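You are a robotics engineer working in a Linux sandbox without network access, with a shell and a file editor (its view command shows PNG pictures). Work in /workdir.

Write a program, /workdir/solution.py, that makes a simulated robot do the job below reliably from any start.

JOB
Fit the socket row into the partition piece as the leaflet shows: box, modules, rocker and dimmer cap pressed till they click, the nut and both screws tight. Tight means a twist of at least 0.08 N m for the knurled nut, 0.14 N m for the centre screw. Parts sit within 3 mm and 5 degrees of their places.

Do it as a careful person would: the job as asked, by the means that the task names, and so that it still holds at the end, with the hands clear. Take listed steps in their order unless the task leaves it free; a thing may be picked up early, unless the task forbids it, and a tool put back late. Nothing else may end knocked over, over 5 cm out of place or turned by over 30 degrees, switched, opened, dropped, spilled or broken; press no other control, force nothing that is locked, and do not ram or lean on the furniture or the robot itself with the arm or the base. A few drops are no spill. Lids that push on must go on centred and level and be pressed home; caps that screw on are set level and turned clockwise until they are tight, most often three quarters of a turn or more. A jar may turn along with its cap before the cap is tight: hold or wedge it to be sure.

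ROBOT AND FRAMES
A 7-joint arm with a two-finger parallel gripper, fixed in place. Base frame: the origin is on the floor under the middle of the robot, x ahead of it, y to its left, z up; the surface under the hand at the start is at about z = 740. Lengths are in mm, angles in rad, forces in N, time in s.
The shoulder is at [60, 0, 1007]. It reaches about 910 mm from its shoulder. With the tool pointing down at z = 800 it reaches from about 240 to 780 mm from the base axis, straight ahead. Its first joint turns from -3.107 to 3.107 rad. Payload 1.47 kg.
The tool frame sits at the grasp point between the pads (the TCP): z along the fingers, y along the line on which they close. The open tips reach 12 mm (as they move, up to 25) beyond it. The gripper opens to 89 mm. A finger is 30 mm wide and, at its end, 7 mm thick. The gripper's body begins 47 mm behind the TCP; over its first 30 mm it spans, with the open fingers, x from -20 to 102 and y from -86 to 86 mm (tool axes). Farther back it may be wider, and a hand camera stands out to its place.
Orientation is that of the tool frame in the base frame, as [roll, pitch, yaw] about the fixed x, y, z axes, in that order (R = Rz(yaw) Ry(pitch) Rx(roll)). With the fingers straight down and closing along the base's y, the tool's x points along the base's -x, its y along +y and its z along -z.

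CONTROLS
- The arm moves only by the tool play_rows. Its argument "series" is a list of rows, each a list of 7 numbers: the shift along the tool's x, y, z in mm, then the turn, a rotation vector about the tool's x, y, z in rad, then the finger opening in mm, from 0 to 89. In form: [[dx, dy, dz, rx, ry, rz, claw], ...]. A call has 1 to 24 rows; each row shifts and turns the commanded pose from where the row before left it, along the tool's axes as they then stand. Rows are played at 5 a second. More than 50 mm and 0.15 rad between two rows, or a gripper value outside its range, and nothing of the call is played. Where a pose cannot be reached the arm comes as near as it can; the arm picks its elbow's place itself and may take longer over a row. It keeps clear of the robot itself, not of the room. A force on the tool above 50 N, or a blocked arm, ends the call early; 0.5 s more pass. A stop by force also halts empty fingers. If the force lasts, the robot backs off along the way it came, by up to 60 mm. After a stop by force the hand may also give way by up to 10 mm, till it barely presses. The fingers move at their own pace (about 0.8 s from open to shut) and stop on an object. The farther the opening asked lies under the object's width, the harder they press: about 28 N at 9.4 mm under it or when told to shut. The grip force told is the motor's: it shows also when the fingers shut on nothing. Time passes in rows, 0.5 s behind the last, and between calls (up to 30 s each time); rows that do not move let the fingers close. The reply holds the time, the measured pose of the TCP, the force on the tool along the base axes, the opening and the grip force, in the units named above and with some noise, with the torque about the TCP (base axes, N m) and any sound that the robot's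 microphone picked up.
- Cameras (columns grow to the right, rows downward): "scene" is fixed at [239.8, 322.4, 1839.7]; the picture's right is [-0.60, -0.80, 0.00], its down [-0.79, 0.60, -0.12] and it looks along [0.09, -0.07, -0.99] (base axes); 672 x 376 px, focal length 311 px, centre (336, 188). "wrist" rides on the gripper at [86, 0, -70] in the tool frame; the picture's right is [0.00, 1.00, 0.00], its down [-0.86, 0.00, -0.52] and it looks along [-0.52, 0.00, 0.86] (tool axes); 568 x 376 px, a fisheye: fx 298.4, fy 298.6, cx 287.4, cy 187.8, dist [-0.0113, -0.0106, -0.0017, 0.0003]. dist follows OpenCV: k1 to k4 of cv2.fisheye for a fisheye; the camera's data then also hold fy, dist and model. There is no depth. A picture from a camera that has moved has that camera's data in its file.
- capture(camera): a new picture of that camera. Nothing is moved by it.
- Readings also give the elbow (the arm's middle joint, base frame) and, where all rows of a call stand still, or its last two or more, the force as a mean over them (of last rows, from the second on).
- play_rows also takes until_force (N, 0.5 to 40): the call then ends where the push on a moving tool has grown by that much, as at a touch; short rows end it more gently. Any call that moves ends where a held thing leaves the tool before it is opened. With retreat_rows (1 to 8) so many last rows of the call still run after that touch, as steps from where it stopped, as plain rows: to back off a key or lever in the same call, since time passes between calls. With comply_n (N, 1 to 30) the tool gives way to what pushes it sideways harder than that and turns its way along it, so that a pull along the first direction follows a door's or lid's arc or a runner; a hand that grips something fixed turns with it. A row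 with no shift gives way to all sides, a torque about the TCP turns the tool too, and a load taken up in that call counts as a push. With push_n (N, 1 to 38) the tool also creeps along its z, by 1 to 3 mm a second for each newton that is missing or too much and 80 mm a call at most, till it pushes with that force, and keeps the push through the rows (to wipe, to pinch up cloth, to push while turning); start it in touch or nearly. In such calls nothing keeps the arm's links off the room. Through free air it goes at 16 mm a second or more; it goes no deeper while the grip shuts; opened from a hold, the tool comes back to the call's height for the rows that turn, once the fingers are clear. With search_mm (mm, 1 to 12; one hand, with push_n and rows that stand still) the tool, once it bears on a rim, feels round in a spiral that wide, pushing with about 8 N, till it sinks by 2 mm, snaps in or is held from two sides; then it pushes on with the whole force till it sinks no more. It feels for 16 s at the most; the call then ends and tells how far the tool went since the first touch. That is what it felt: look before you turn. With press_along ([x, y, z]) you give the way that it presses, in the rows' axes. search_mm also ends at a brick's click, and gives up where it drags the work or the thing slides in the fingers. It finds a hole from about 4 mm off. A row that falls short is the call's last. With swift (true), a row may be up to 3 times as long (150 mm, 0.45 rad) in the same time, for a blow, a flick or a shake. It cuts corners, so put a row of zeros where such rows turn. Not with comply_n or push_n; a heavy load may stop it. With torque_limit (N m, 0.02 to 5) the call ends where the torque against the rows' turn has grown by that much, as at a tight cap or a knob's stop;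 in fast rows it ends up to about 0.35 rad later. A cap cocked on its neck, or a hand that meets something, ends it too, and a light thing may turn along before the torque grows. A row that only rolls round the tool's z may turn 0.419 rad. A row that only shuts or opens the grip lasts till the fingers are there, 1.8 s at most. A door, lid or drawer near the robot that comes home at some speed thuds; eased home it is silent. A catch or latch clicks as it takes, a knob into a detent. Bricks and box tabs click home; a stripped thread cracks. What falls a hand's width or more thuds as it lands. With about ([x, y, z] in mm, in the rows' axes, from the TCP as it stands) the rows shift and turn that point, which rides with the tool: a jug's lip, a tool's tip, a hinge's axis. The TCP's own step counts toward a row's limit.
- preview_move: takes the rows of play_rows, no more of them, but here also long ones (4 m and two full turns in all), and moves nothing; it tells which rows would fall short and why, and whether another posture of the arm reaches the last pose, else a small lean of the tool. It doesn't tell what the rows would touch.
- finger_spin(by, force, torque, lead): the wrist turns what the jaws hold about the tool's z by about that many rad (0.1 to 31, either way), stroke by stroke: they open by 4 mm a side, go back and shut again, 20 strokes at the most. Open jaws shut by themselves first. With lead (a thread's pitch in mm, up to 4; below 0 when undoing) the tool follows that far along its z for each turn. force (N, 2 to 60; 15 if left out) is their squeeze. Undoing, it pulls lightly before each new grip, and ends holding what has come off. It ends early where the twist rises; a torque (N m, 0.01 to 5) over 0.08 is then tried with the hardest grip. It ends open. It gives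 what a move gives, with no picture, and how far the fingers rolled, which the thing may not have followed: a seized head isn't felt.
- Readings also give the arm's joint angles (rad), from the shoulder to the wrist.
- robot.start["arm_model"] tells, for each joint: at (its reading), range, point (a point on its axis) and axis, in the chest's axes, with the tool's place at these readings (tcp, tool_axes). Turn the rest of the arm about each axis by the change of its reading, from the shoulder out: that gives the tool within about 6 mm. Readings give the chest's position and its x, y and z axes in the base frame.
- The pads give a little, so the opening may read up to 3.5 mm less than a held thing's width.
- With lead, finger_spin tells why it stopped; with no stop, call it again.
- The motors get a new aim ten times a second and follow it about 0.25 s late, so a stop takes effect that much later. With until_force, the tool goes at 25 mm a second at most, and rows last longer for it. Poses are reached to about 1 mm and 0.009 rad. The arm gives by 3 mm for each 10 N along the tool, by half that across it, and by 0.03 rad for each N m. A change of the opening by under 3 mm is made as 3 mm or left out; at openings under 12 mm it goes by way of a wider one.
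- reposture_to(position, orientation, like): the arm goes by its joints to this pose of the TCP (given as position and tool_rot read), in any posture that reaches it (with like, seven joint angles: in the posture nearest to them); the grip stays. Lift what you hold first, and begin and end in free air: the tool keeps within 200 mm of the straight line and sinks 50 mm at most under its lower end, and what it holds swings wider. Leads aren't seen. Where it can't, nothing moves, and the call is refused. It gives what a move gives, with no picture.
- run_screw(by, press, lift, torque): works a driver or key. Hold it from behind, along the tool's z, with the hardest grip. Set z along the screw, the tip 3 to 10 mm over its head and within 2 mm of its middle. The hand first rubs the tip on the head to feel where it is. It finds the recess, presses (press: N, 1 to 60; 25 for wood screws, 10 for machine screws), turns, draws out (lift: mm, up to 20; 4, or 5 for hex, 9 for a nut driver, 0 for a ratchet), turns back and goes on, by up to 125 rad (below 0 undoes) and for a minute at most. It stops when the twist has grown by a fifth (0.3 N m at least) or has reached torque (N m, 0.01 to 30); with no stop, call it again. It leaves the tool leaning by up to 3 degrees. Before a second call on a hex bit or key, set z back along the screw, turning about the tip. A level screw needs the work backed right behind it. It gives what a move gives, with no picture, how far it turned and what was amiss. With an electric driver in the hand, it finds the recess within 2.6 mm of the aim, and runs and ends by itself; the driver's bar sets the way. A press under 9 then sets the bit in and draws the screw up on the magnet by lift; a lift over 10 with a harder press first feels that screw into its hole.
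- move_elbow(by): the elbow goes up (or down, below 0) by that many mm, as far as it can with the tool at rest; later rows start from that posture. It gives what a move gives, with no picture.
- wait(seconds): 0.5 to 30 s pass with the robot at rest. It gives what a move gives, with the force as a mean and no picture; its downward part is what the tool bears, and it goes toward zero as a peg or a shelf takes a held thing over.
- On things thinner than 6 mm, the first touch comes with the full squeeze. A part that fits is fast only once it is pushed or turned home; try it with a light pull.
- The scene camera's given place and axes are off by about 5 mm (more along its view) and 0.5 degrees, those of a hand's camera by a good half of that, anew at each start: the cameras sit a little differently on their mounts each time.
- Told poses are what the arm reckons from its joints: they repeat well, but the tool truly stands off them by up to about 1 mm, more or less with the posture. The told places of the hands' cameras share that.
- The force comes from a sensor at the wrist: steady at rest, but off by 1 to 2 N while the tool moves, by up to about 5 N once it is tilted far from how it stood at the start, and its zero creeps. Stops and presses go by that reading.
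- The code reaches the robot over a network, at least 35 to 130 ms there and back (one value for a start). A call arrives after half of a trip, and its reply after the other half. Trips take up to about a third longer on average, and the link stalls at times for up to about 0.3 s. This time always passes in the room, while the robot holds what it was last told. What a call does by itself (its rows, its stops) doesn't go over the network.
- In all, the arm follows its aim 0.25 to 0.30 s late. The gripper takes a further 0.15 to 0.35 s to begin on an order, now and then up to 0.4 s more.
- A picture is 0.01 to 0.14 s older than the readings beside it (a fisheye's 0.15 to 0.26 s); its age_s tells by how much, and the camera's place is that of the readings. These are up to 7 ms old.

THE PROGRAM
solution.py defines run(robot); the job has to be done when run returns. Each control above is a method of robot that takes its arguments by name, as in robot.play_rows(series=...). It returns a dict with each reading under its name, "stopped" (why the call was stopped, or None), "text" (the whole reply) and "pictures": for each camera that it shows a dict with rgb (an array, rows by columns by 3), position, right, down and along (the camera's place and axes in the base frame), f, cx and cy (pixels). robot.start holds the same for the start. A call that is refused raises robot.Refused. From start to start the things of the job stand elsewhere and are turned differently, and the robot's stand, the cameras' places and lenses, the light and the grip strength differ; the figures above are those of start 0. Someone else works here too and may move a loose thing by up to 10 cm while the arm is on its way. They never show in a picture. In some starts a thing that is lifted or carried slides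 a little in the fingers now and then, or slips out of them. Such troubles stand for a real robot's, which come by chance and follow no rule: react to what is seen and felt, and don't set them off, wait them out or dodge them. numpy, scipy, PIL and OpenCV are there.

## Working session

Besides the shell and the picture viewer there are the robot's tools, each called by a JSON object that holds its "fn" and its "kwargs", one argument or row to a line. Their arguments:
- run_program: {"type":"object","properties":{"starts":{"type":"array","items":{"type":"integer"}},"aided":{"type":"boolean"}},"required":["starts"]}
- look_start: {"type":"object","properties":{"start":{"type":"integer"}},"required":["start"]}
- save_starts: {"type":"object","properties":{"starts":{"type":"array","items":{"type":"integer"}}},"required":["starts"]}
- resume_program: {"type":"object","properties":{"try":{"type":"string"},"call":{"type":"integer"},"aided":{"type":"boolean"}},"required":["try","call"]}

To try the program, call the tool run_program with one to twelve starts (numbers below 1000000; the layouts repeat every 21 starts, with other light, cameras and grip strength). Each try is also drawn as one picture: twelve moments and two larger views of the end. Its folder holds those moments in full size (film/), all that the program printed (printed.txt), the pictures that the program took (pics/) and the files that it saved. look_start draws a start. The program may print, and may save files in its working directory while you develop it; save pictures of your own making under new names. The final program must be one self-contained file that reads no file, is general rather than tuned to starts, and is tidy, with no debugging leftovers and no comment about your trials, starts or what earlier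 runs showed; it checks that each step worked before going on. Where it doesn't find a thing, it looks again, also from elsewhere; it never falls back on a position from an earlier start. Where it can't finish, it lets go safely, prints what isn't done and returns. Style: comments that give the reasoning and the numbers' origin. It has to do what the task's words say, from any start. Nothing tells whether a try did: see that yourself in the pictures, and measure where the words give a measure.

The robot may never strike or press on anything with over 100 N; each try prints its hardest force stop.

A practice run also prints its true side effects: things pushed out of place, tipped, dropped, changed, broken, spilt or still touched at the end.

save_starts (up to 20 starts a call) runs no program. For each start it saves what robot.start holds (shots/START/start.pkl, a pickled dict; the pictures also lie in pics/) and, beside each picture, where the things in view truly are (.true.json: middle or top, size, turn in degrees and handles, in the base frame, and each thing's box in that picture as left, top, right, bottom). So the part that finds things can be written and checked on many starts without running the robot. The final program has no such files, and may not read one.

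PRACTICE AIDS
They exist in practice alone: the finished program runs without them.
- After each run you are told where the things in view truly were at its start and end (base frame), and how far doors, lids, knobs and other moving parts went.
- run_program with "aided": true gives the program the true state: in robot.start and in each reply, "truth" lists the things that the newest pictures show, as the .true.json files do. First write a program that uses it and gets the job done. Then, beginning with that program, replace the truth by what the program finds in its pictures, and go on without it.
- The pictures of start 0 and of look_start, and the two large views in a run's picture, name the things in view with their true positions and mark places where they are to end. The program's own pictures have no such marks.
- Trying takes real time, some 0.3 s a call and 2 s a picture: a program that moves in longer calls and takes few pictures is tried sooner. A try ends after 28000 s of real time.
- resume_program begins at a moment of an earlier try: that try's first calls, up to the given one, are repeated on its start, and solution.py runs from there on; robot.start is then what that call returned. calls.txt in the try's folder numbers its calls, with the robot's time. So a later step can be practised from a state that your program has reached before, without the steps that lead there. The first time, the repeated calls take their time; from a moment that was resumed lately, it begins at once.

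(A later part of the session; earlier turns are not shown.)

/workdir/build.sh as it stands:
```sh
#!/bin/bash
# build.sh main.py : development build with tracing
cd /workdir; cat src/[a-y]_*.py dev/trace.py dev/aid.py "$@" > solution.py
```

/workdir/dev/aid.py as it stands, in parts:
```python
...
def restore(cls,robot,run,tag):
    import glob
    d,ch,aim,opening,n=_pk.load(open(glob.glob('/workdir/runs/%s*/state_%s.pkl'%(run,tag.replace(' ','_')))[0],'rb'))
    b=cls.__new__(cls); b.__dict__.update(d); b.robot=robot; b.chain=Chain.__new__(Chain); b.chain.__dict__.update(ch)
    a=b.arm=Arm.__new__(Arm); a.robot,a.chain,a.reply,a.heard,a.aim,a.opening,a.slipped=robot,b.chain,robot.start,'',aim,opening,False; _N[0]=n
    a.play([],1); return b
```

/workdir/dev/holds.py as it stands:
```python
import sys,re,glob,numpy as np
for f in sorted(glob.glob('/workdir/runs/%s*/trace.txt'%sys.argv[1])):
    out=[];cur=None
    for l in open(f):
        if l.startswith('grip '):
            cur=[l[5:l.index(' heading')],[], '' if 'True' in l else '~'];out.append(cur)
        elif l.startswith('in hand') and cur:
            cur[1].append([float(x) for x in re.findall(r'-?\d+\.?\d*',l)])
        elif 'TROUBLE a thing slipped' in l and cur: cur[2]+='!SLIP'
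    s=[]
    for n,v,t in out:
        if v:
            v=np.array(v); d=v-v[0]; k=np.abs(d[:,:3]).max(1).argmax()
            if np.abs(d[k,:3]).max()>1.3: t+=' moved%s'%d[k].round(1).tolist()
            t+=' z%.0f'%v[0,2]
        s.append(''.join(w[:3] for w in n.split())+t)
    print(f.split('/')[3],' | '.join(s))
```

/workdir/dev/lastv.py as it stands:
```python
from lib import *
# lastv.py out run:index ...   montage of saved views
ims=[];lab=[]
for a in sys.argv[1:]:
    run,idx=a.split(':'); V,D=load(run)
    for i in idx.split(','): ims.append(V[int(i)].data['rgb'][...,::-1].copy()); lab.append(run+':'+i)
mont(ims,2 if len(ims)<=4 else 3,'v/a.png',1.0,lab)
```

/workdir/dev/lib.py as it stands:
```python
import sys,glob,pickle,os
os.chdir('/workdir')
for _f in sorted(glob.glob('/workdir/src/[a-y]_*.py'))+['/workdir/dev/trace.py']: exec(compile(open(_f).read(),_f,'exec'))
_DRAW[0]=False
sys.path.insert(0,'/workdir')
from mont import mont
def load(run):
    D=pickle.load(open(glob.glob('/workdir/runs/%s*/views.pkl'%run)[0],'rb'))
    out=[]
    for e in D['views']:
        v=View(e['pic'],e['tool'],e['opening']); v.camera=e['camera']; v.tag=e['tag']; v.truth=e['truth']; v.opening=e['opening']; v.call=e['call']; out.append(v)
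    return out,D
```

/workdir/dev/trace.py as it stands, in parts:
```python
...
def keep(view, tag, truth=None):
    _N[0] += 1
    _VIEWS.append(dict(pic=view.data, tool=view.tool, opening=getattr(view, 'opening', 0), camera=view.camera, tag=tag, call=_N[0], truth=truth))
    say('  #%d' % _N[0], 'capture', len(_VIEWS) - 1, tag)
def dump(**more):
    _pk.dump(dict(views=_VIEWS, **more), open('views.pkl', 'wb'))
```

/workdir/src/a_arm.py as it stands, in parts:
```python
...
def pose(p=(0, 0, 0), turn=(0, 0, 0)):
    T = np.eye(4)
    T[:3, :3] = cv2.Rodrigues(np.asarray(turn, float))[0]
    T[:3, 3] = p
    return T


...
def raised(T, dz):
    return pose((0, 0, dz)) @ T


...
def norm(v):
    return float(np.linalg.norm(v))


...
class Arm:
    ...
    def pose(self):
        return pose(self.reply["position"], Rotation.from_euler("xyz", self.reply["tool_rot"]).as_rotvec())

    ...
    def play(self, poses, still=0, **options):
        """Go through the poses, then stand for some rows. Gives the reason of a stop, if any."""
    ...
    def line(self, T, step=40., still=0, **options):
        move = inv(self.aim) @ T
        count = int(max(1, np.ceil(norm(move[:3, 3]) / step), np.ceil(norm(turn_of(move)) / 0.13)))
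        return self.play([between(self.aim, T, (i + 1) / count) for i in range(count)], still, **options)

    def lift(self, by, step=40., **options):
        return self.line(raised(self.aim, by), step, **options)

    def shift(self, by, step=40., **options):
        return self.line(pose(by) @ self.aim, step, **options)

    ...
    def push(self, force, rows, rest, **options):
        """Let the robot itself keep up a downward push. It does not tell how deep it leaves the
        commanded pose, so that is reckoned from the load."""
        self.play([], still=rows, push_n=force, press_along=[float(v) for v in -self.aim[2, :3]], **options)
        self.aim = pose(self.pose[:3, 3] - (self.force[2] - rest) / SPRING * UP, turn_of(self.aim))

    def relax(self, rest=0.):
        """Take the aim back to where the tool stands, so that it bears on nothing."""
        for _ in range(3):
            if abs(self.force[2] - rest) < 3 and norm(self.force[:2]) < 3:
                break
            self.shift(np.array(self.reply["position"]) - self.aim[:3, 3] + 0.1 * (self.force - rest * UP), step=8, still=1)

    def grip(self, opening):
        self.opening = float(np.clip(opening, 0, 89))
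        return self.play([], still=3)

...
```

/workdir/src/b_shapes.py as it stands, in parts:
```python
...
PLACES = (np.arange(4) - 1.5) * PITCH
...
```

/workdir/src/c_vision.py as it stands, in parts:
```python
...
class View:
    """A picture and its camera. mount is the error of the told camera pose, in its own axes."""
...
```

```bash
cd /workdir; grep -n "159\|stopped in row 1" runs/037_start22/trace.txt | cut -c1-200 | head; n=$(grep -n "saved data cover\|saved the data cover" runs/037_start22/trace.txt | head -1 | cut -d: -f1); sed -n "$n,+75p" runs/037_start22/trace.txt | cut -c1-330
```

```text
60:  #56 rows16 {'until_force': 3} t 73.5 [439.9, -8.8, 828.1] F [0.0, 0.0, 0.4] w 19.9 0.0 j3 0.05 stopped in row 10: FORCE
159:  #95 rows2 {'until_force': 8} t 159.2 [494.9, -9.1, 852.2] F [0.0, -0.2, -1.1] w 2.0 24.8 j3 0.09 
204:  #126 rows19 {'until_force': 5} t 203.8 [494.3, 96.7, 833.0] F [0.0, 0.3, 0.5] w 46.0 27.9 j3 0.01 stopped in row 19: FORCE
246:  #154 rows19 {'until_force': 5} t 240.6 [495.1, 26.4, 831.8] F [0.0, -0.2, 0.0] w 46.0 27.6 j3 0.03 stopped in row 19: FORCE
254:  #159 rows3  t 245.0 [495.2, 26.2, 830.6] F [-8.4, -0.6, 25.3] w 46.0 27.6 j3 0.02 heard: snap
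292:  #182 rows19 {'until_force': 5} t 279.4 [495.5, -44.5, 832.1] F [0.4, -1.0, 0.6] w 46.0 27.6 j3 0.23 stopped in row 19: FORCE
338:  #210 rows19 {'until_force': 5} t 316.2 [496.3, -115.4, 836.4] F [0.0, -0.6, 0.3] w 45.6 26.7 j3 0.23 stopped in row 19: FORCE
511:  #328 rows3  t 493.0 [495.9, 47.6, 843.2] F [-0.9, 1.0, -1.4] w 17.6 1.1 j3 0.00  | stops so far: 1, the hardest at 159 N | stopped in row 1: the force on the tool passed its limit at 159 N (the 
512:  #329 rows2  t 494.5 [496.4, 46.7, 894.1] F [-0.4, -0.2, -2.0] w 18.7 0.1 j3 -0.00 stops so far: 1, the hardest at 159 N
513:  #330 reposture_to  t 498.3 [459.3, 22.6, 1120.5] F [-0.4, -0.7, -0.3] w 18.7 0.1 j3 -0.02 stops so far: 1, the hardest at 159 N
== saved the data cover at call 311
grip first screw heading 0.0 lean 0.0 opening 25.0 True
  #312 rows3  t 458.2 [494.2, 27.1, 929.6] F [-0.1, -0.5, -0.1] w 88.9 0.0 j3 0.04 
  #313 reposture_to  t 461.6 [588.6, -365.8, 856.4] F [-0.1, -0.5, -0.2] w 88.9 0.0 j3 -0.01 
  #314 rows1  t 463.2 [588.4, -367.2, 856.6] F [-0.1, -0.5, 0.0] w 88.9 0.0 j3 -0.02 
  #315 capture 63 None
   screw fit [ 579.24 -360.56  740.3 ] -38.57733128414639 [np.float64(0.968), np.float64(0.823)] 1.0348005
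  #316 rows3  t 465.1 [588.3, -367.3, 856.5] F [-0.1, -0.6, -0.1] w 24.6 0.1 j3 -0.02 
  #317 rows1  t 465.9 [588.2, -367.8, 842.1] F [-0.1, -0.5, 0.3] w 24.6 0.1 j3 -0.02 
  #318 rows13 {'until_force': 6} t 469.5 [588.4, -367.9, 766.2] F [-0.2, -0.5, 0.1] w 24.6 0.0 j3 -0.02 
  #319 rows3  t 471.3 [588.4, -367.9, 766.1] F [-0.1, -0.4, 0.0] w 9.0 27.5 j3 -0.02 
  #320 rows4  t 472.8 [588.0, -367.6, 855.8] F [-0.3, -0.4, 0.0] w 9.0 28.1 j3 -0.03 
  #321 rows1  t 473.6 [588.1, -367.7, 855.9] F [-0.2, -0.5, -0.3] w 9.0 28.2 j3 -0.03 
  #322 capture 64 first screw
  #323 reposture_to  t 477.3 [457.8, 41.1, 1119.9] F [-0.2, -0.4, -0.2] w 9.0 28.0 j3 0.03 
  #324 reposture_to  t 479.2 [494.6, 43.8, 896.8] F [-0.4, -0.2, -1.9] w 9.0 27.4 j3 0.02 
  #325 rows2 {'until_force': 8} t 481.5 [494.7, 43.8, 854.2] F [-0.3, -0.2, -1.8] w 9.0 28.4 j3 0.01 
  #326 rows8 {'until_force': 5} t 482.9 [495.2, 44.1, 850.0] F [-0.2, -0.2, -0.7] w 9.0 28.0 j3 0.01 stopped in row 4: FORCE
landed 7.885972274304208 [-30.67   0.05  92.2 ]
  #327 rows2 {'push_n': 10, 'press_along': [-0.9719017791563576, 5.551115123125783e-17, 0.23538677038590522], 'search_mm': 3} t 492.0 [496.3, 46.7, 842.4] F [-0.8, -0.5, -0.1] w 9.4 28.3 j3 0.00  | the tool went since the first touch: [1.3, 2.8, -6.8] | stopped in row 2: it sank and bears again, or is held from two sides; the co
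searched 0.2859722743041857 [-32.84   1.11  85.16]
  #328 rows3  t 493.0 [495.9, 47.6, 843.2] F [-0.9, 1.0, -1.4] w 17.6 1.1 j3 0.00  | stops so far: 1, the hardest at 159 N | stopped in row 1: the force on the tool passed its limit at 159 N (the readings are from after the stop); the commanded pose is now the measured one
  #329 rows2  t 494.5 [496.4, 46.7, 894.1] F [-0.4, -0.2, -2.0] w 18.7 0.1 j3 -0.00 stops so far: 1, the hardest at 159 N
  #330 reposture_to  t 498.3 [459.3, 22.6, 1120.5] F [-0.4, -0.7, -0.3] w 18.7 0.1 j3 -0.02 stops so far: 1, the hardest at 159 N
  #331 reposture_to  t 500.5 [480.8, 24.0, 875.7] F [-0.4, -0.5, -0.2] w 18.7 0.0 j3 -0.02 stops so far: 1, the hardest at 159 N
  #332 rows1  t 501.2 [481.0, 23.9, 875.8] F [-0.2, -0.4, -0.3] w 18.7 0.1 j3 -0.02  | stops so far: 1, the hardest at 159 N
  #333 capture 65 None
== saved the data cover's screw at call 333
grip second screw heading 0.0 lean 0.0 opening 25.0 True
  #334 rows3  t 503.4 [481.0, 23.9, 875.8] F [-0.2, -0.5, -0.4] w 88.9 0.0 j3 -0.02  | stops so far: 1, the hardest at 159 N
  #335 reposture_to  t 505.9 [288.1, -328.9, 1120.5] F [-0.4, -0.8, -0.1] w 88.9 0.0 j3 0.02 stops so far: 1, the hardest at 159 N
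  #336 reposture_to  t 507.6 [294.1, -336.9, 856.4] F [-0.4, -0.3, -0.1] w 88.9 0.1 j3 -0.02 stops so far: 1, the hardest at 159 N
  #337 rows1  t 508.3 [294.1, -336.7, 856.2] F [-0.3, -0.5, -0.1] w 88.9 0.1 j3 -0.02  | stops so far: 1, the hardest at 159 N
  #338 capture 66 None
   screw fit [ 291.5  -325.71  740.3 ] -81.3931761333706 [np.float64(0.974), np.float64(0.798)] 1.2222395
  #339 rows3  t 510.9 [294.2, -336.7, 856.3] F [-0.2, -0.6, -0.1] w 25.0 0.0 j3 -0.02  | stops so far: 1, the hardest at 159 N
  #340 rows1  t 511.6 [292.7, -336.6, 841.5] F [-0.4, -0.5, -0.2] w 25.0 0.1 j3 -0.02 stops so far: 1, the hardest at 159 N
  #341 rows13 {'until_force': 6} t 515.2 [293.2, -336.8, 766.2] F [-0.3, -0.5, 0.1] w 25.0 0.0 j3 -0.03 stops so far: 1, the hardest at 159 N
  #342 rows3  t 517.0 [293.2, -336.7, 766.2] F [-0.2, -0.6, 0.1] w 9.4 27.6 j3 -0.03  | stops so far: 1, the hardest at 159 N
  #343 rows4  t 518.4 [293.0, -336.9, 856.0] F [-0.4, -0.4, -0.2] w 9.4 28.3 j3 -0.04 stops so far: 1, the hardest at 159 N
  #344 rows1  t 519.2 [293.0, -337.1, 856.0] F [-0.3, -0.5, -0.2] w 9.4 27.7 j3 -0.04  | stops so far: 1, the hardest at 159 N
  #345 capture 67 second screw
  #346 reposture_to  t 522.5 [446.1, 102.8, 1120.8] F [-0.3, -0.6, -0.3] w 9.4 27.8 j3 0.01 stops so far: 1, the hardest at 159 N
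  #347 reposture_to  t 524.3 [495.6, 115.1, 896.8] F [-0.5, -0.5, -2.1] w 9.4 27.2 j3 -0.02 stops so far: 1, the hardest at 159 N
  #348 rows2 {'until_force': 8} t 526.6 [495.4, 115.0, 853.2] F [-0.4, -0.3, -1.9] w 9.4 27.9 j3 -0.02 stops so far: 1, the hardest at 159 N
  #349 rows8 {'until_force': 5} t 529.0 [495.1, 115.3, 841.3] F [-0.2, -0.3, -1.2] w 9.4 28.3 j3 -0.02 stops so far: 1, the hardest at 159 N | stopped in row 8: FORCE
landed -0.2430764878664604 [-101.61   -0.22   84.09]
  #350 rows3  t 530.6 [495.2, 115.5, 842.4] F [-0.7, -0.5, 1.1] w 17.2 0.0 j3 -0.02  | stops so far: 1, the hardest at 159 N
  #351 rows2  t 531.6 [495.3, 115.8, 891.1] F [-0.4, -0.4, -2.2] w 17.9 0.1 j3 -0.03 stops so far: 1, the hardest at 159 N
  #352 reposture_to  t 535.4 [451.2, 83.4, 1120.8] F [-0.2, -0.6, -0.4] w 17.9 0.1 j3 -0.02 stops so far: 1, the hardest at 159 N
  #353 reposture_to  t 537.6 [480.5, 90.4, 875.1] F [-0.1, -0.4, -0.2] w 17.9 0.0 j3 -0.01 stops so far: 1, the hardest at 159 N
  #354 rows1  t 538.3 [480.4, 89.9, 875.2] F [-0.1, -0.4, -0.1] w 17.9 0.0 j3 -0.01  | stops so far: 1, the hardest at 159 N
  #355 capture 68 None
== saved the socket cover's screw at call 355
grip driver heading 270.0 lean 6.000000000000026 opening 58 False
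  #356 rows3  t 541.5 [480.4, 89.9, 875.2] F [-0.2, -0.5, -0.2] w 88.9 0.0 j3 -0.01  | stops so far: 1, the hardest at 159 N
  #357 reposture_to  t 543.7 [368.8, 253.6, 1120.7] F [0.0, -0.7, -0.4] w 88.9 0.0 j3 0.03 stops so far: 1, the hardest at 159 N
  #358 reposture_to  t 545.8 [585.6, 431.1, 1029.2] F [-0.5, -0.8, 0.3] w 88.9 0.2 j3 0.04 stops so far: 1, the hardest at 159 N
  #359 rows1  t 546.6 [586.1, 431.4, 1028.8] F [-0.4, -0.7, -0.3] w 88.9 0.0 j3 0.04  | stops so far: 1, the hardest at 159 N
  #360 capture 69 None
   fit 62 ['driver'] [593.6  429.13 740.23] [ 0.08  0.08 91.4 ] share 0.91 n 128 miss 0.24
  #361 rows3  t 548.6 [586.0, 431.4, 1028.9] F [-0.5, -0.6, -0.4] w 57.7 0.1 j3 0.04  | stops so far: 1, the hardest at 159 N
  #362 rows1  t 549.5 [585.2, 428.6, 1012.9] F [-0.4, -0.4, -0.4] w 57.7 0.0 j3 0.05 stops so far: 1, the hardest at 159 N
  #363 rows13 {'until_force': 6} t 553.1 [585.0, 428.7, 938.0] F [-0.2, -0.4, -0.2] w 57.7 0.1 j3 0.05 stops so far: 1, the hardest at 159 N
  #364 rows3  t 554.9 [584.9, 428.8, 938.1] F [-0.3, -0.5, -0.2] w 42.5 28.0 j3 0.05  | stops so far: 1, the hardest at 159 N
  #365 rows4  t 556.4 [585.4, 428.7, 1028.8] F [-0.3, -0.5, -3.2] w 42.5 26.9 j3 0.05 stops so far: 1, the hardest at 159 N
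  #366 reposture_to  t 558.8 [485.5, 26.3, 1049.0] F [-0.4, -0.5, -3.6] w 42.5 27.2 j3 -0.01 stops so far: 1, the hardest at 159 N
  #367 rows1  t 559.6 [485.9, 26.6, 1049.0] F [-0.2, -0.6, -3.4] w 42.5 26.9 j3 -0.01  | stops so far: 1, the hardest at 159 N
  #368 capture 70 driver
   fit 63 ['driver'] [494.87  28.61 851.09] [ 0.58 -0.36 89.75] share 0.92 n 128 miss 0.13
in hand [-12.02  -1.32 197.75] [  5.18  -4.57 -89.72]
   fit 64 ['partition'] [494.8  -8.5 740.3] [ -0.     0.01 -90.14] share 1.00 n 188 miss 0.09
  #369 rows6 {'until_force': 4} t 561.6 [486.1, 27.0, 1023.5] F [-0.2, -0.4, -3.3] w 42.5 26.5 j3 -0.00 stops so far: 1, the hardest at 159 N
  #370 rows12 {'until_force': 3} t 564.6 [486.0, 27.0, 1013.1] F [-0.3, -0.4, -3.4] w 42.5 27.2 j3 -0.00 stops so far: 1, the hardest at 159 N
bit touch (0, 0) [-36.05  -0.22  74.87] -5.728672496934479
  #371 rows3  t 565.8 [485.6, 26.9, 1020.8] F [-0.4, -0.3, -3.6] w 42.1 27.2 j3 -0.00 stops so far: 1, the hardest at 159 N
```

```bash
cd /workdir; python3 dev/holds.py 037; for s in 22 23 27 30 32 33 36 39; do echo == $s; cat runs/037_start$s/printed.txt | head -20; done
```

```text
037_start22 cap z32 | box z44 | powmod z53 | datmod z52 | swimod z53 | dimmod moved[0.6, -0.3, 4.3, -1.2, 1.5, -0.0] z53 | fra~ | fra | fra z19 | soccov z30 | datcov moved[-0.0, 1.3, 0.1, -0.1, 0.0, 0.1] z29 | firscr | secscr | dri~ z198 | dri~ moved[2.6, 0.5, 0.3, -0.4, 0.5, 0.1] z198
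037_start23 nut z28 | box z44 | powmod z53 | datmod moved[2.4, 1.1, -0.2, -0.1, 0.4, 0.0] z53 | swimod moved[1.7, 1.5, 0.3, -0.2, 0.3, -0.1] z52 | dimmod z53 | fra~ | fra!SLIP | fra moved[-0.9, -2.0, -0.0, 0.2, -0.2, 0.0] z19 | soccov z29 | datcov z29 | firscr | secscr | dri~ moved[-3.1, 0.9, -0.7, 0.5, -1.0, -0.1] z196 | roc moved[-2.5, -1.4, -0.3, -0.0, -0.1, 0.4] z29 | roc z28 | roc moved[2.0, -0.1, -0.4, -1.8, -1.9, -0.1] z29 | dimcov moved[-1.8, -1.6, 2.0, 2.6, -0.1, -0.0] z28 | nut z27 | cap z33
037_start27 roc z29 | secscr~ | box z44 | powmod z54 | datmod z53 | swimod z53 | dimmod moved[-1.4, 1.1, 0.1, 0.1, -0.2, 0.1] z53 | fra~ | fra moved[-0.5, -1.4, -0.2, 0.0, -0.2, 0.0] z19 | soccov z29 | datcov~ | datcov moved[-1.6, -1.2, -0.4, -0.0, -0.5, 0.1] z29 | firscr | secscr | secscr | dri~ z191 | roc z29 | dimcov z27 | nut z27 | cap z32
037_start30 cap z33 | firscr~ | box z44 | powmod~!SLIP | powmod z53 | datmod!SLIP z53
037_start32 dimmod~ | box | box | box moved[0.2, 0.0, -1.6, 0.6, -0.6, -0.0] z44 | box moved[-0.0, -0.1, -1.8, 0.6, -0.6, -0.1] z44 | box z44 | box z44
037_start33 nut z27 | box z44 | powmod | powmod | powmod!SLIP z53
037_start36 box z44 | powmod z53 | datmod moved[1.6, 0.6, -0.4, -0.1, 0.2, -0.0] z53 | swimod~ | swimod z53 | dimmod!SLIP | dimmod!SLIP z53
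037_start39 firscr~ | box moved[3.3, 0.1, -0.4, 0.7, 0.9, 0.6] z44 | powmod z53 | datmod~ | datmod z53 | swimod | swimod | swimod moved[-0.1, -1.8, -0.9, 0.0, 0.0, -0.1] z53 | dimmod!SLIP
== 22
TROUBLE the bit finds no recess
TROUBLE the bit finds no recess
TROUBLE in recover the driver does not go into its block
TROUBLE in recover a pose is out of reach
TROUBLE in recover a pose is out of reach
FAILED tightening the screws the bit finds no recess
== 23
TROUBLE a thing slipped out of the fingers
TROUBLE the rocker does not click
TROUBLE the rocker does not click
ALL DONE
== 27
ALL DONE
== 30
TROUBLE a thing slipped out of the fingers
TROUBLE a thing slipped out of the fingers
TROUBLE the data module is not found
TROUBLE the data module is not found
TROUBLE the data module is not found
FAILED the data module the data module is not found
== 32
TROUBLE reposture_to was refused: it found no way there; nothing moved
TROUBLE in recover reposture_to was refused: it found no way there; nothing moved
TROUBLE in recover reposture_to was refused: it found no way there; nothing moved
TROUBLE in recover reposture_to was refused: it found no way there; nothing moved
TROUBLE the box does not go into its place
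TROUBLE the box does not go into its place
TROUBLE the box does not go into its place
TROUBLE the box does not go into its place
FAILED the box the box does not go into its place
== 33
TROUBLE a thing slipped out of the fingers
TROUBLE the power module is not found
TROUBLE the power module is not found
TROUBLE the power module is not found
FAILED the power module the power module is not found
== 36
TROUBLE a thing slipped out of the fingers
TROUBLE a thing slipped out of the fingers
TROUBLE the dimmer module is not found
TROUBLE the dimmer module is not found
FAILED the dimmer module the dimmer module is not found
== 39
TROUBLE a thing slipped out of the fingers
TROUBLE the dimmer module is not found
TROUBLE the dimmer module is not found
TROUBLE the dimmer module is not found
FAILED the dimmer module the dimmer module is not found
```

```bash
cd /workdir; for s in 23 30 33 36 39; do echo == $s; grep -B7 "TROUBLE a thing slipped" runs/037_start$s/trace.txt | cut -c1-260; done
```

```text
== 23
   fit 56 ['frame'] [389.84 249.75 740.98] [ 0.09 -0.18 44.36] share 0.90 n 372 miss 0.32
  #262 rows3  t 418.3 [388.3, 250.4, 849.4] F [-0.5, -0.2, 0.6] w 88.8 0.1 j3 0.07 
  #263 rows1  t 419.1 [389.7, 249.9, 834.8] F [-0.3, -0.5, 0.5] w 88.8 0.2 j3 0.07 
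  #264 rows13 {'until_force': 6} t 422.7 [390.4, 249.9, 759.1] F [0.0, -0.1, 0.5] w 88.8 0.0 j3 0.01 
  #265 rows3  t 424.5 [390.2, 249.8, 759.2] F [-0.3, -0.3, 0.7] w 81.2 27.5 j3 0.01 
  #266 rows4  t 425.9 [389.9, 250.0, 849.3] F [-0.4, -0.4, 0.7] w 80.4 1.3 j3 0.02 
  #267 rows1  t 426.4 [390.2, 250.1, 848.6] F [-0.2, -0.2, 0.3] w 70.4 0.0 j3 0.02  | stopped in row 1: the held thing left the tool; the commanded pose is now the measured one
TROUBLE a thing slipped out of the fingers
== 30
  #179 rows3  t 319.4 [679.9, -405.2, 884.7] F [-0.3, 0.2, 0.0] w 62.1 0.0 j3 -0.02  | stops so far: 1, the hardest at 50 N
  #180 rows1  t 320.3 [680.7, -406.5, 870.7] F [-0.3, 0.1, -0.3] w 62.1 0.1 j3 -0.03 stops so far: 1, the hardest at 50 N
  #181 rows13 {'until_force': 6} t 323.9 [681.4, -405.6, 796.3] F [-0.4, 0.1, 0.0] w 62.1 0.0 j3 -0.04 stops so far: 1, the hardest at 50 N
  #182 rows3  t 325.8 [681.3, -405.5, 796.3] F [-0.3, 0.1, 0.0] w 46.1 27.6 j3 -0.04  | stops so far: 1, the hardest at 50 N
  #183 rows4  t 327.2 [680.6, -405.0, 885.6] F [-0.3, 0.1, -1.2] w 46.1 28.1 j3 -0.04 stops so far: 1, the hardest at 50 N
  #184 reposture_to  t 330.6 [343.0, -159.4, 886.7] F [-0.3, 0.1, -0.8] w 46.1 27.7 j3 0.02 stops so far: 1, the hardest at 50 N
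  #185 rows2 {'until_force': 8} t 334.4 [343.1, -158.7, 808.0] F [-0.4, 0.3, -0.2] w 32.3 1.6 j3 0.06 stops so far: 1, the hardest at 50 N | stopped in row 2: the held thing left the tool; the commanded pose is now the measured one
TROUBLE a thing slipped out of the fingers
--
   fit 26 ['data module'] [ 333.12 -376.77  829.9 ] [ 0.35  0.03 86.88] share 0.77 n 165 miss 0.20
   fit 27 ['data module'] [ 332.54 -376.81  829.77] [ 0.84  0.63 86.83] share 0.78 n 165 miss 0.21
   fit 28 ['data module'] [ 335.02 -376.95  829.77] [ 1.02  0.79 86.84] share 0.57 n 167 miss 0.24
   fit 29 ['data module'] [ 333.68 -376.8   824.68] [ 1.64  1.18 87.3 ] share 0.20 n 168 miss 0.41
   fit 30 ['data module'] [ 338.   -377.3   817.98] [-5.27 -5.25 86.75] share 0.17 n 165 miss 0.13
in hand [ 0.19 -0.36 53.  ] [  0.28  -0.29 -89.8 ]
  #238 reposture_to  t 403.4 [477.2, -159.4, 899.5] F [1.0, 2.5, 0.1] w 28.5 2.4 j3 0.23 stops so far: 1, the hardest at 50 N | stopped: the held thing left the tool; the commanded pose is now the measured one
TROUBLE a thing slipped out of the fingers
== 33
  #165 rows3  t 267.2 [561.6, 96.9, 793.3] F [0.0, -0.1, 0.2] w 45.9 27.6 j3 -0.04 
  #166 rows4  t 268.6 [560.7, 97.3, 884.4] F [-0.1, 0.1, -0.8] w 45.9 27.8 j3 -0.04 
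  #167 rows1  t 269.5 [561.0, 97.4, 884.2] F [-0.1, 0.0, -0.6] w 45.9 27.2 j3 -0.04 
  #168 capture 37 power module
   fit 13 ['power module'] [560.07  97.16 830.97] [-0.04 -0.11 64.26] share 0.95 n 139 miss 0.14
in hand [-0.63  0.7  53.23] [ -0.17   0.14 -89.76]
  #169 reposture_to  t 271.5 [355.8, 418.8, 907.4] F [-0.1, -0.1, 0.1] w 25.1 1.9 j3 0.02 stopped: the held thing left the tool; the commanded pose is now the measured one
TROUBLE a thing slipped out of the fingers
== 36
   fit 39 ['dimmer module'] [573.92  40.12 740.35] [-0.02 -0.02 91.56] share 1.00 n 137 miss 0.14
   squared 1.6133945
  #200 rows3  t 309.9 [572.7, 40.3, 882.7] F [0.8, 0.3, 0.1] w 62.0 0.1 j3 -0.01 
  #201 rows1  t 310.7 [573.8, 40.1, 868.5] F [1.3, 0.1, -0.1] w 62.0 0.0 j3 -0.01 
  #202 rows13 {'until_force': 6} t 314.3 [573.9, 40.3, 793.2] F [1.0, 0.3, 0.1] w 62.0 0.2 j3 -0.01 
  #203 rows3  t 316.1 [573.9, 40.2, 793.4] F [1.0, 0.1, 0.1] w 46.0 28.1 j3 -0.01 
  #204 rows4  t 317.5 [573.4, 39.9, 882.8] F [1.0, 0.3, 0.0] w 34.1 1.2 j3 -0.01 stopped in row 4: the held thing left the tool; the commanded pose is now the measured one
TROUBLE a thing slipped out of the fingers
--
   fit 41 ['dimmer module'] [574.64  51.   829.77] [ 0.17  0.3  81.06] share 0.73 n 105 miss 0.42
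   fit 42 ['dimmer module'] [574.14  51.08 829.57] [ 0.63  0.66 81.14] share 0.76 n 106 miss 0.26
   fit 43 ['dimmer module'] [578.21  50.22 828.22] [-4.22 -3.48 81.21] share 0.50 n 106 miss 0.41
   fit 44 ['dimmer module'] [577.59  48.44 823.25] [-2.73 -2.22 81.26] share 0.31 n 106 miss 0.46
   fit 45 ['dimmer module'] [574.65  50.22 816.78] [ 0.71  0.79 81.37] share 0.21 n 121 miss 0.50
in hand [ 0.66 -0.69 53.03] [  0.22  -0.25 -89.77]
  #230 reposture_to  t 347.3 [603.9, 170.0, 900.0] F [-0.4, 3.5, 0.0] w 34.1 1.4 j3 0.01 stopped: the held thing left the tool; the commanded pose is now the measured one
TROUBLE a thing slipped out of the fingers
== 39
   squared 0.8066133
  #246 rows3  t 406.9 [112.4, -448.9, 883.0] F [-0.1, -0.1, 0.0] w 62.0 0.1 j3 -0.22 
  #247 rows1  t 407.7 [112.7, -449.5, 867.9] F [0.2, -0.1, -0.1] w 62.0 0.1 j3 -0.22 
  #248 rows13 {'until_force': 6} t 411.3 [112.8, -449.1, 792.1] F [0.2, -0.4, -0.2] w 62.0 0.1 j3 -0.21 
  #249 rows3  t 413.7 [112.3, -449.1, 792.3] F [0.2, 0.0, 0.3] w 46.0 28.0 j3 -0.21 
  #250 rows4  t 415.1 [112.4, -448.4, 882.3] F [-0.2, 0.4, 0.6] w 44.4 18.7 j3 -0.25 
  #251 rows1  t 415.5 [112.5, -448.7, 882.8] F [0.2, -0.2, -0.2] w 31.9 1.8 j3 -0.25  | heard: thud | stopped in row 1: the held thing left the tool; the commanded pose is now the measured one
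TROUBLE a thing slipped out of the fingers
```

```bash
cd /workdir; ls runs/037_start22 | grep -v "^fit\|^state" ; ls runs/037_start22/film; cat runs/037_start22/printed.txt | tail -8; grep -h "landed\|searched\|^grip" runs/037_start2[237]/trace.txt | grep -A3 "screw" | cut -c1-120; grep -h -A6 "^grip .* screw" runs/037_start22/trace.txt | head -5
```

```text
calls.txt
film
film.png
pics
printed.txt
solution.py
trace.txt
views.pkl
00_0s.png
01_23s.png
02_66s.png
03_123s.png
04_154s.png
05_195s.png
06_271s.png
07_336s.png
08_417s.png
09_518s.png
10_708s.png
11_789s.png
TROUBLE the bit finds no recess
TROUBLE the bit finds no recess
TROUBLE in recover the driver does not go into its block
TROUBLE in recover a pose is out of reach
TROUBLE in recover a pose is out of reach
FAILED tightening the screws the bit finds no recess
grip first screw heading 0.0 lean 0.0 opening 25.0 True
landed 7.885972274304208 [-30.67   0.05  92.2 ]
searched 0.2859722743041857 [-32.84   1.11  85.16]
grip second screw heading 0.0 lean 0.0 opening 25.0 True
landed -0.2430764878664604 [-101.61   -0.22   84.09]
grip driver heading 270.0 lean 6.000000000000026 opening 58 False
grip driver heading 270.0 lean 6.000000000000026 opening 58 False
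--
grip first screw heading 0.0 lean 0.0 opening 25.0 True
landed 7.617103987588621 [-30.32  -0.11  91.9 ]
searched 0.7171039875885299 [-31.5   -1.43  84.5 ]
grip second screw heading 0.0 lean 0.0 opening 19.0 True
landed 7.098110764379612 [-101.81    0.4    91.41]
searched 0.19811076437952124 [-99.22  -0.49  84.89]
grip driver heading 270.0 lean 8.000000000000027 opening 58 False
--
grip second screw heading 29.999999999999996 lean 0.0 opening 23.0 False
grip box heading 270.0 lean 0.0 opening 18 True
landed 1.728791104126799 [-0.24  0.29 19.71]
grip power module heading 270.0 lean 0.0 opening 62.0 True
--
grip first screw heading 0.0 lean 0.0 opening 25.0 True
landed 7.5443084082119185 [-30.86  -0.03  91.83]
searched 0.44430840821200945 [-34.38  -0.24  84.85]
grip second screw heading 0.0 lean 0.0 opening 25.0 True
grip second screw heading 0.0 lean 0.0 opening 25.0 True
landed 0.6463028940396498 [-102.15    0.61   84.98]
grip driver heading 270.0 lean 18.000000000000007 opening 58 False
grip rocker heading 90.0 lean 0.0 opening 71.0 True
grip first screw heading 0.0 lean 0.0 opening 25.0 True
  #312 rows3  t 458.2 [494.2, 27.1, 929.6] F [-0.1, -0.5, -0.1] w 88.9 0.0 j3 0.04 
  #313 reposture_to  t 461.6 [588.6, -365.8, 856.4] F [-0.1, -0.5, -0.2] w 88.9 0.0 j3 -0.01 
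  #314 rows1  t 463.2 [588.4, -367.2, 856.6] F [-0.1, -0.5, 0.0] w 88.9 0.0 j3 -0.02 
  #315 capture 63 None
```

```bash
cd /workdir/dev; python3 lastv.py 037_start22:63,64,65,67; cd ..; grep -n "capture" runs/037_start23/trace.txt | grep -i screw; grep -n "capture" runs/037_start27/trace.txt | grep -i screw
```

```text
568:  #366 capture 72 first screw
596:  #389 capture 75 second screw
575:  #365 capture 69 first screw
612:  #395 capture 73 second screw
```

View /workdir/v/a.png

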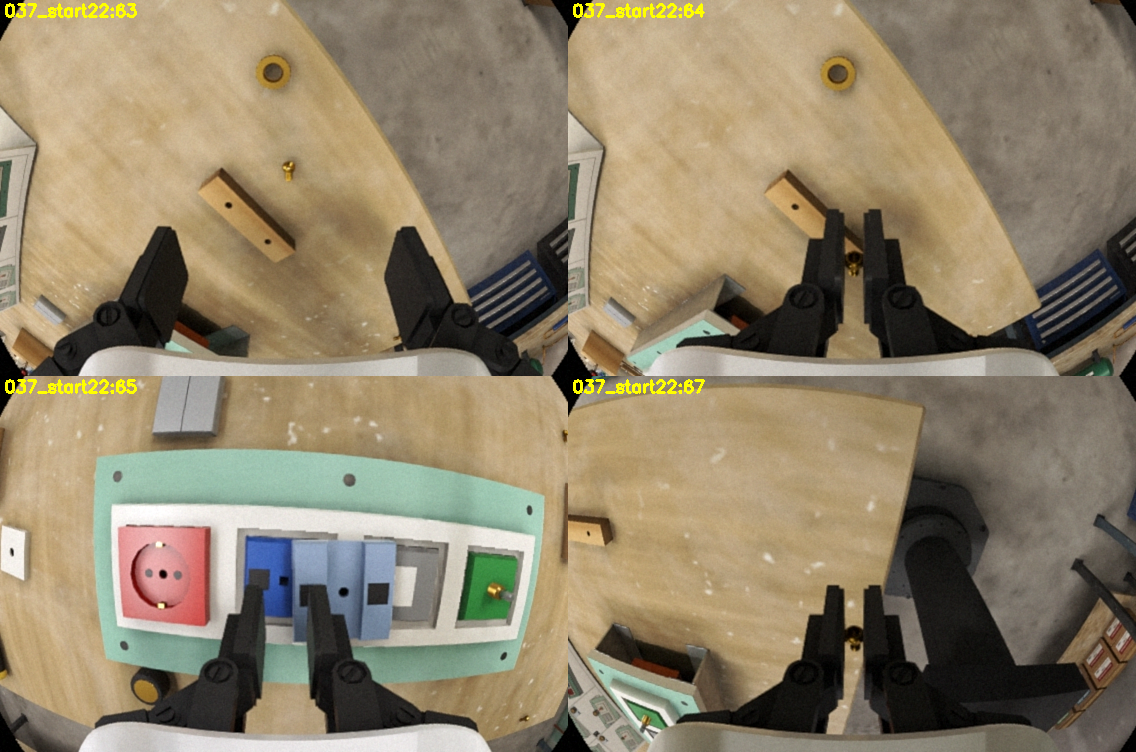

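```bash
cd /workdir; sed -n 322,331p runs/037_start22/calls.txt | cut -c1-150; cat > dev/t9.py <<'E'
def tr(robot,arm,tag):
    arm.play([],still=1)
    r=robot.capture(camera='wrist'); v=View(r['pictures']['wrist'],arm.pose,arm.width); keep(v,tag,r.get('truth'))
    r2=robot.capture(camera='scene')
    for t in r['truth']+r2['truth']:
        if 'centre screw' in t['name'] or 'data cover' in t['name']:
            if t['centre'][2]>790: print(tag,{k:t[k] for k in t if k not in('box','size')})
    print(tag,arm.reply['position'],arm.force,arm.width)
def run(robot):
  try:
    b=restore(Job,robot,'037_start22','the data cover'); a=b.arm; a.aim=a.pose; a.opening=0.
    print(b.at['partition']@np.array([PLACES[1],0,0,1]))
    tr(robot,a,'landed')
    a.push(10,2,-1.8,search_mm=3); print(a.reply['text'][-300:])
    tr(robot,a,'searched')
    a.relax(-1.8)
    print(a.grip(18.4))
    tr(robot,a,'open')
  finally: dump()
E
sed -i 's/    a.play(\[\],1); return b/    return b/' dev/aid.py; ./build.sh dev/t9.py
```

```text
322 473.6 s capture
323 477.3 s reposture_to
324 479.2 s reposture_to
325 481.5 s play_rows
326 482.9 s play_rows
327 492.0 s play_rows
328 493.0 s play_rows
329 494.5 s play_rows
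330 498.3 s reposture_to
331 500.5 s reposture_to
```

{"fn": "resume_program", "kwargs": {
  "try": "037_start22",
  "call": 326,
  "aided": true
}}

```text
start 22: the program ran to its end; ended at 496 s after 11 calls; force stops 1, the hardest at 351 N; side effects: sk power cover is still touched; sk screw1 is still touched; picture: runs/038_start22/film.png
truly, at the start (base frame, mm): four-way frame middle [434.0, 228.0, 746.0], turned -9.0 degrees; socket cover middle [342.0, 369.0, 747.0], turned -72.0 degrees; data cover middle [620.0, 341.0, 747.0], turned -100.0 degrees; dimmer cover middle [489.0, 343.0, 744.0], turned -99.0 degrees; cavity box middle [341.0, -58.0, 765.0], turned -87.0 degrees; power module middle [457.0, -218.0, 759.0], turned -164.0 degrees; data module middle [349.0, -361.0, 759.0], turned -89.0 degrees; switch module middle [454.0, -336.0, 759.0], turned 72.0 degrees; dimmer module middle [335.0, -261.0, 770.0], turned -95.0 degrees; switch rocker middle [622.0, 113.0, 747.0], turned -2.0 degrees; knurled nut middle [638.0, -395.0, 744.0], turned 67.0 degrees; dimmer cap middle [503.0, -30.0, 751.0], turned -130.0 degrees; centre screw middle [289.0, -322.0, 744.0], turned 101.0 degrees; centre screw middle [575.0, -358.0, 744.0], turned 142.0 degrees; electric cross screwdriver middle [595.0, 429.0, 899.0], turned 0.0 degrees; way bar (green end pushed in: it drives in; red: o middle [595.0, 424.0, 848.0], slid to 5.0 (shut -5.0, open 5.0)
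truly, at the end (base frame, mm): four-way frame middle [495.0, -10.0, 809.0], turned -90.0 degrees; socket cover middle [495.0, 126.0, 828.0], turned -64.0 degrees; data cover middle [641.0, 41.0, 747.0], turned -35.0 degrees; dimmer cover middle [489.0, 343.0, 744.0], turned -99.0 degrees; power module middle [495.0, 97.0, 797.0], turned -90.0 degrees; data module middle [495.0, 25.0, 797.0], turned -90.0 degrees; switch module middle [495.0, -45.0, 797.0], turned 90.0 degrees; dimmer module middle [495.0, -117.0, 808.0], turned -90.0 degrees; switch rocker middle [622.0, 113.0, 747.0], turned -2.0 degrees; knurled nut middle [638.0, -395.0, 744.0], turned 67.0 degrees; dimmer cap middle [366.0, 150.0, 751.0], turned -130.0 degrees; centre screw middle [490.0, 38.0, 835.0], turned 58.0 degrees; socket row leaflet middle [805.0, 26.0, 873.0], turned -81.0 degrees; electric cross screwdriver middle [595.0, 429.0, 899.0], turned 0.0 degrees; tool block middle [595.0, 430.0, 775.0], turned 0.0 degrees; cross screwdriver middle [399.0, 443.0, 755.0], turned 0.0 degrees
truly, parts that move: way bar (green end pushed in: it drives in; red: o slides from -5 (shut) to 5 (open) mm: 5 at the start, 5 to 5 on the way, 5 at the end; electric cross screwdriver shaft turns from 0 (shut) to 360 (open) degrees: -0 at the start, -0 to -0 on the way, -0 at the end
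[494.98  26.64 740.3    1.  ]
landed {'name': 'data cover', 'centre': [495.0, 26.0, 817.0], 'yaw': 90.0, 'tilt': 0, 'foot_top_z': [810.0, 824.0]}
landed {'name': 'centre screw', 'centre': [495.0, 26.0, 828.0], 'yaw': 89.0, 'tilt': 1, 'foot_top_z': [820.0, 835.0]}
landed {'name': 'data cover', 'centre': [495.0, 26.0, 817.0], 'yaw': 90.0, 'tilt': 0, 'foot_top_z': [810.0, 824.0]}
landed {'name': 'centre screw', 'centre': [495.0, 26.0, 828.0], 'yaw': 89.0, 'tilt': 1, 'foot_top_z': [820.0, 836.0]}
landed [495.2, 44.2, 850.0] [-0.4 -0.4 -1. ] 9.0
t the tool's z of: [0.524, -5.76]
the tool went since the first touch: [-0.2, 2.4, -6.4]
chest position: [0.1, 0.1, 1007.1]
chest axes: [[1.0, 0.0, 0.0], [0.0, 1.0, 0.0], [0.0, 0.0, 1.0]]
stopped in row 2: it sank and bears again, or is held from two sides; the commanded pose is now the measured one
searched {'name': 'data cover', 'centre': [495.0, 26.0, 817.0], 'yaw': 90.0, 'tilt': 0, 'foot_top_z': [810.0, 824.0]}
searched {'name': 'centre screw', 'centre': [495.0, 27.0, 821.0], 'yaw': 90.0, 'tilt': 11, 'foot_top_z': [813.0, 829.0]}
searched {'name': 'data cover', 'centre': [495.0, 26.0, 817.0], 'yaw': 90.0, 'tilt': 0, 'foot_top_z': [810.0, 824.0]}
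searched {'name': 'centre screw', 'centre': [495.0, 27.0, 821.0], 'yaw': 90.0, 'tilt': 11, 'foot_top_z': [813.0, 829.0]}
searched [495.0, 46.3, 842.7] [-0.1 -0.1 -0.6] 9.4
stopped in row 1: the force on the tool passed its limit at 351 N (the readings are from after the stop); the commanded pose is now the measured one
open {'name': 'centre screw', 'centre': [490.0, 38.0, 835.0], 'yaw': 58.0, 'tilt': 85, 'foot_top_z': [829.0, 841.0]}
open {'name': 'centre screw', 'centre': [490.0, 38.0, 835.0], 'yaw': 58.0, 'tilt': 85, 'foot_top_z': [829.0, 841.0]}
open [497.9, 59.9, 857.5] [-0.1  1.7 -0.7] 18.3
```

```bash
cd /workdir; cat > dev/t9.py <<'E'
def tr(robot,arm,tag):
    arm.play([],still=2)
    r=robot.capture(camera='wrist'); v=View(r['pictures']['wrist'],arm.pose,arm.width); keep(v,tag,r.get('truth'))
    o=[(t['name'][:6],t['centre'],t['tilt'],t['yaw']) for t in r['truth'] if ('centre screw' in t['name'] or 'data cover' in t['name']) and t['centre'][2]>790]
    print(tag,arm.reply['position'],arm.force,arm.reply['moment'],arm.width,o)
def run(robot):
  try:
    b=restore(Job,robot,'037_start22','the data cover'); a=b.arm; a.aim=a.pose; a.opening=0.
    tr(robot,a,'landed'); p0=a.pose[:3,3].copy()
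    a.push(10,2,-1.8,search_mm=3)
    tr(robot,a,'searched')
    a.relax(-1.8); d=(p0-a.pose[:3,3])*(1,1,0); n=int(np.ceil(norm(d)/0.8))
    for i in range(n+2):
        a.shift(d/n); tr(robot,a,'back%d'%i)
    a.shift(-2*d/n); tr(robot,a,'mid')
    print(a.grip(18.4))
    tr(robot,a,'open')
  finally: dump()
E
./build.sh dev/t9.py
```

```text
(no output)
```

{"fn": "resume_program", "kwargs": {
  "try": "037_start22",
  "call": 326,
  "aided": true
}}

```text
start 22: the program ran to its end; ended at 507 s after 23 calls; force stops 0; side effects: sk data cover is still touched; picture: runs/039_start22/film.png
truly, at the start (base frame, mm): four-way frame middle [434.0, 228.0, 746.0], turned -9.0 degrees; socket cover middle [342.0, 369.0, 747.0], turned -72.0 degrees; data cover middle [620.0, 341.0, 747.0], turned -100.0 degrees; dimmer cover middle [489.0, 343.0, 744.0], turned -99.0 degrees; cavity box middle [341.0, -58.0, 765.0], turned -87.0 degrees; power module middle [457.0, -218.0, 759.0], turned -164.0 degrees; data module middle [349.0, -361.0, 759.0], turned -89.0 degrees; switch module middle [454.0, -336.0, 759.0], turned 72.0 degrees; dimmer module middle [335.0, -261.0, 770.0], turned -95.0 degrees; switch rocker middle [622.0, 113.0, 747.0], turned -2.0 degrees; knurled nut middle [638.0, -395.0, 744.0], turned 67.0 degrees; dimmer cap middle [503.0, -30.0, 751.0], turned -130.0 degrees; centre screw middle [289.0, -322.0, 744.0], turned 101.0 degrees; centre screw middle [575.0, -358.0, 744.0], turned 142.0 degrees; electric cross screwdriver middle [595.0, 429.0, 899.0], turned 0.0 degrees; way bar (green end pushed in: it drives in; red: o middle [595.0, 424.0, 848.0], slid to 5.0 (shut -5.0, open 5.0)
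truly, at the end (base frame, mm): four-way frame middle [495.0, -10.0, 809.0], turned -90.0 degrees; socket cover middle [495.0, 96.0, 817.0], turned -90.0 degrees; data cover middle [495.0, 25.0, 817.0], turned 90.0 degrees; dimmer cover middle [489.0, 343.0, 744.0], turned -99.0 degrees; switch module middle [495.0, -45.0, 797.0], turned 90.0 degrees; dimmer module middle [495.0, -117.0, 808.0], turned -90.0 degrees; switch rocker middle [622.0, 113.0, 747.0], turned -2.0 degrees; knurled nut middle [638.0, -395.0, 744.0], turned 67.0 degrees; dimmer cap middle [366.0, 150.0, 751.0], turned -130.0 degrees; centre screw middle [289.0, -322.0, 744.0], turned 101.0 degrees; centre screw middle [495.0, 26.0, 819.0], turned 92.0 degrees; socket row leaflet middle [805.0, 26.0, 873.0], turned -81.0 degrees; electric cross screwdriver middle [595.0, 429.0, 899.0], turned 0.0 degrees; tool block middle [595.0, 430.0, 775.0], turned 0.0 degrees; cross screwdriver middle [399.0, 443.0, 755.0], turned 0.0 degrees
truly, parts that move: way bar (green end pushed in: it drives in; red: o slides from -5 (shut) to 5 (open) mm: 5 at the start, 5 to 5 on the way, 5 at the end
landed [495.2, 44.3, 850.1] [-0.6 -0.5 -0.7] [-0.18, 0.0, 0.04] 9.0 [('data c', [495.0, 26.0, 817.0], 0, 90.0), ('centre', [495.0, 26.0, 828.0], 1, 89.0)]
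searched [495.1, 43.4, 842.6] [-0.5 -0.3 -1.8] [-0.27, -0.01, 0.02] 9.0 [('data c', [495.0, 26.0, 817.0], 0, 90.0), ('centre', [495.0, 26.0, 819.0], 0, 93.0)]
back0 [495.1, 43.4, 842.7] [-0.6 -0.4 -1.8] [-0.3, -0.05, 0.06] 9.4 [('data c', [495.0, 26.0, 817.0], 0, 90.0), ('centre', [495.0, 26.0, 819.0], 1, 92.0)]
back1 [495.1, 43.5, 842.7] [-1.5 -2.8 -1.4] [-0.22, -0.03, 0.09] 9.4 [('data c', [495.0, 26.0, 817.0], 0, 90.0), ('centre', [495.0, 26.0, 819.0], 1, 92.0)]
back2 [495.1, 43.5, 842.7] [-1.4 -2.8 -1.4] [-0.24, -0.02, 0.02] 9.4 [('data c', [495.0, 26.0, 817.0], 0, 90.0), ('centre', [495.0, 26.0, 819.0], 1, 92.0)]
back3 [495.1, 43.4, 842.7] [-2.1 -4.1 -1.3] [-0.17, -0.04, 0.09] 9.4 [('data c', [495.0, 26.0, 817.0], 0, 90.0), ('centre', [495.0, 26.0, 819.0], 1, 92.0)]
mid [495.1, 43.4, 842.7] [-1.7 -3.  -1.3] [-0.18, -0.03, 0.1] 9.4 [('data c', [495.0, 26.0, 817.0], 0, 90.0), ('centre', [495.0, 26.0, 819.0], 1, 92.0)]
None
open [495.4, 44.7, 842.8] [-0.3  0.2 -0.1] [-0.27, -0.02, 0.04] 17.9 [('data c', [495.0, 25.0, 817.0], 0, 90.0), ('centre', [495.0, 26.0, 819.0], 0, 92.0)]
```

```bash
cd /workdir; cat > dev/t9.py <<'E'
def tr(robot,arm,tag):
    arm.play([],still=2)
    r=robot.capture(camera='wrist'); v=View(r['pictures']['wrist'],arm.pose,arm.width); keep(v,tag,r.get('truth'))
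    o=[(t['centre'],t['tilt']) for t in r['truth'] if ('centre screw' in t['name']) and t['centre'][2]>790]
    print(tag,arm.reply['position'],arm.force,arm.width,o)
def run(robot):
  try:
    b=restore(Job,robot,'037_start22','the data cover'); a=b.arm; a.aim=a.pose; a.opening=0.
    p0=a.pose[:3,3].copy()
    a.lift(3); tr(robot,a,'up'); a.shift((0,-3,0)); a.line(raised(a.aim,-6),step=1,until_force=4); tr(robot,a,'landed')
    a.lift(-4,step=2)
    for i in range(9):
        a.shift((0,1,0),step=1); tr(robot,a,'drag%d'%i)
        if a.pose[2,3]<p0[2]-2: break
    a.line(pose((0,0,p0[2]-9-a.aim[2,3]))@a.aim,step=1,until_force=8); tr(robot,a,'down')
    a.relax(-1.8); d=(p0-a.pose[:3,3])*(1,1,0); n=int(np.ceil(norm(d)/0.8))
    for i in range(n+2):
        a.shift(d/n); tr(robot,a,'back%d'%i)
    a.relax(-1.8); tr(robot,a,'mid')
    print(a.grip(18.4))
    tr(robot,a,'open')
  finally: dump()
E
./build.sh dev/t9.py
```

```text
(no output)
```

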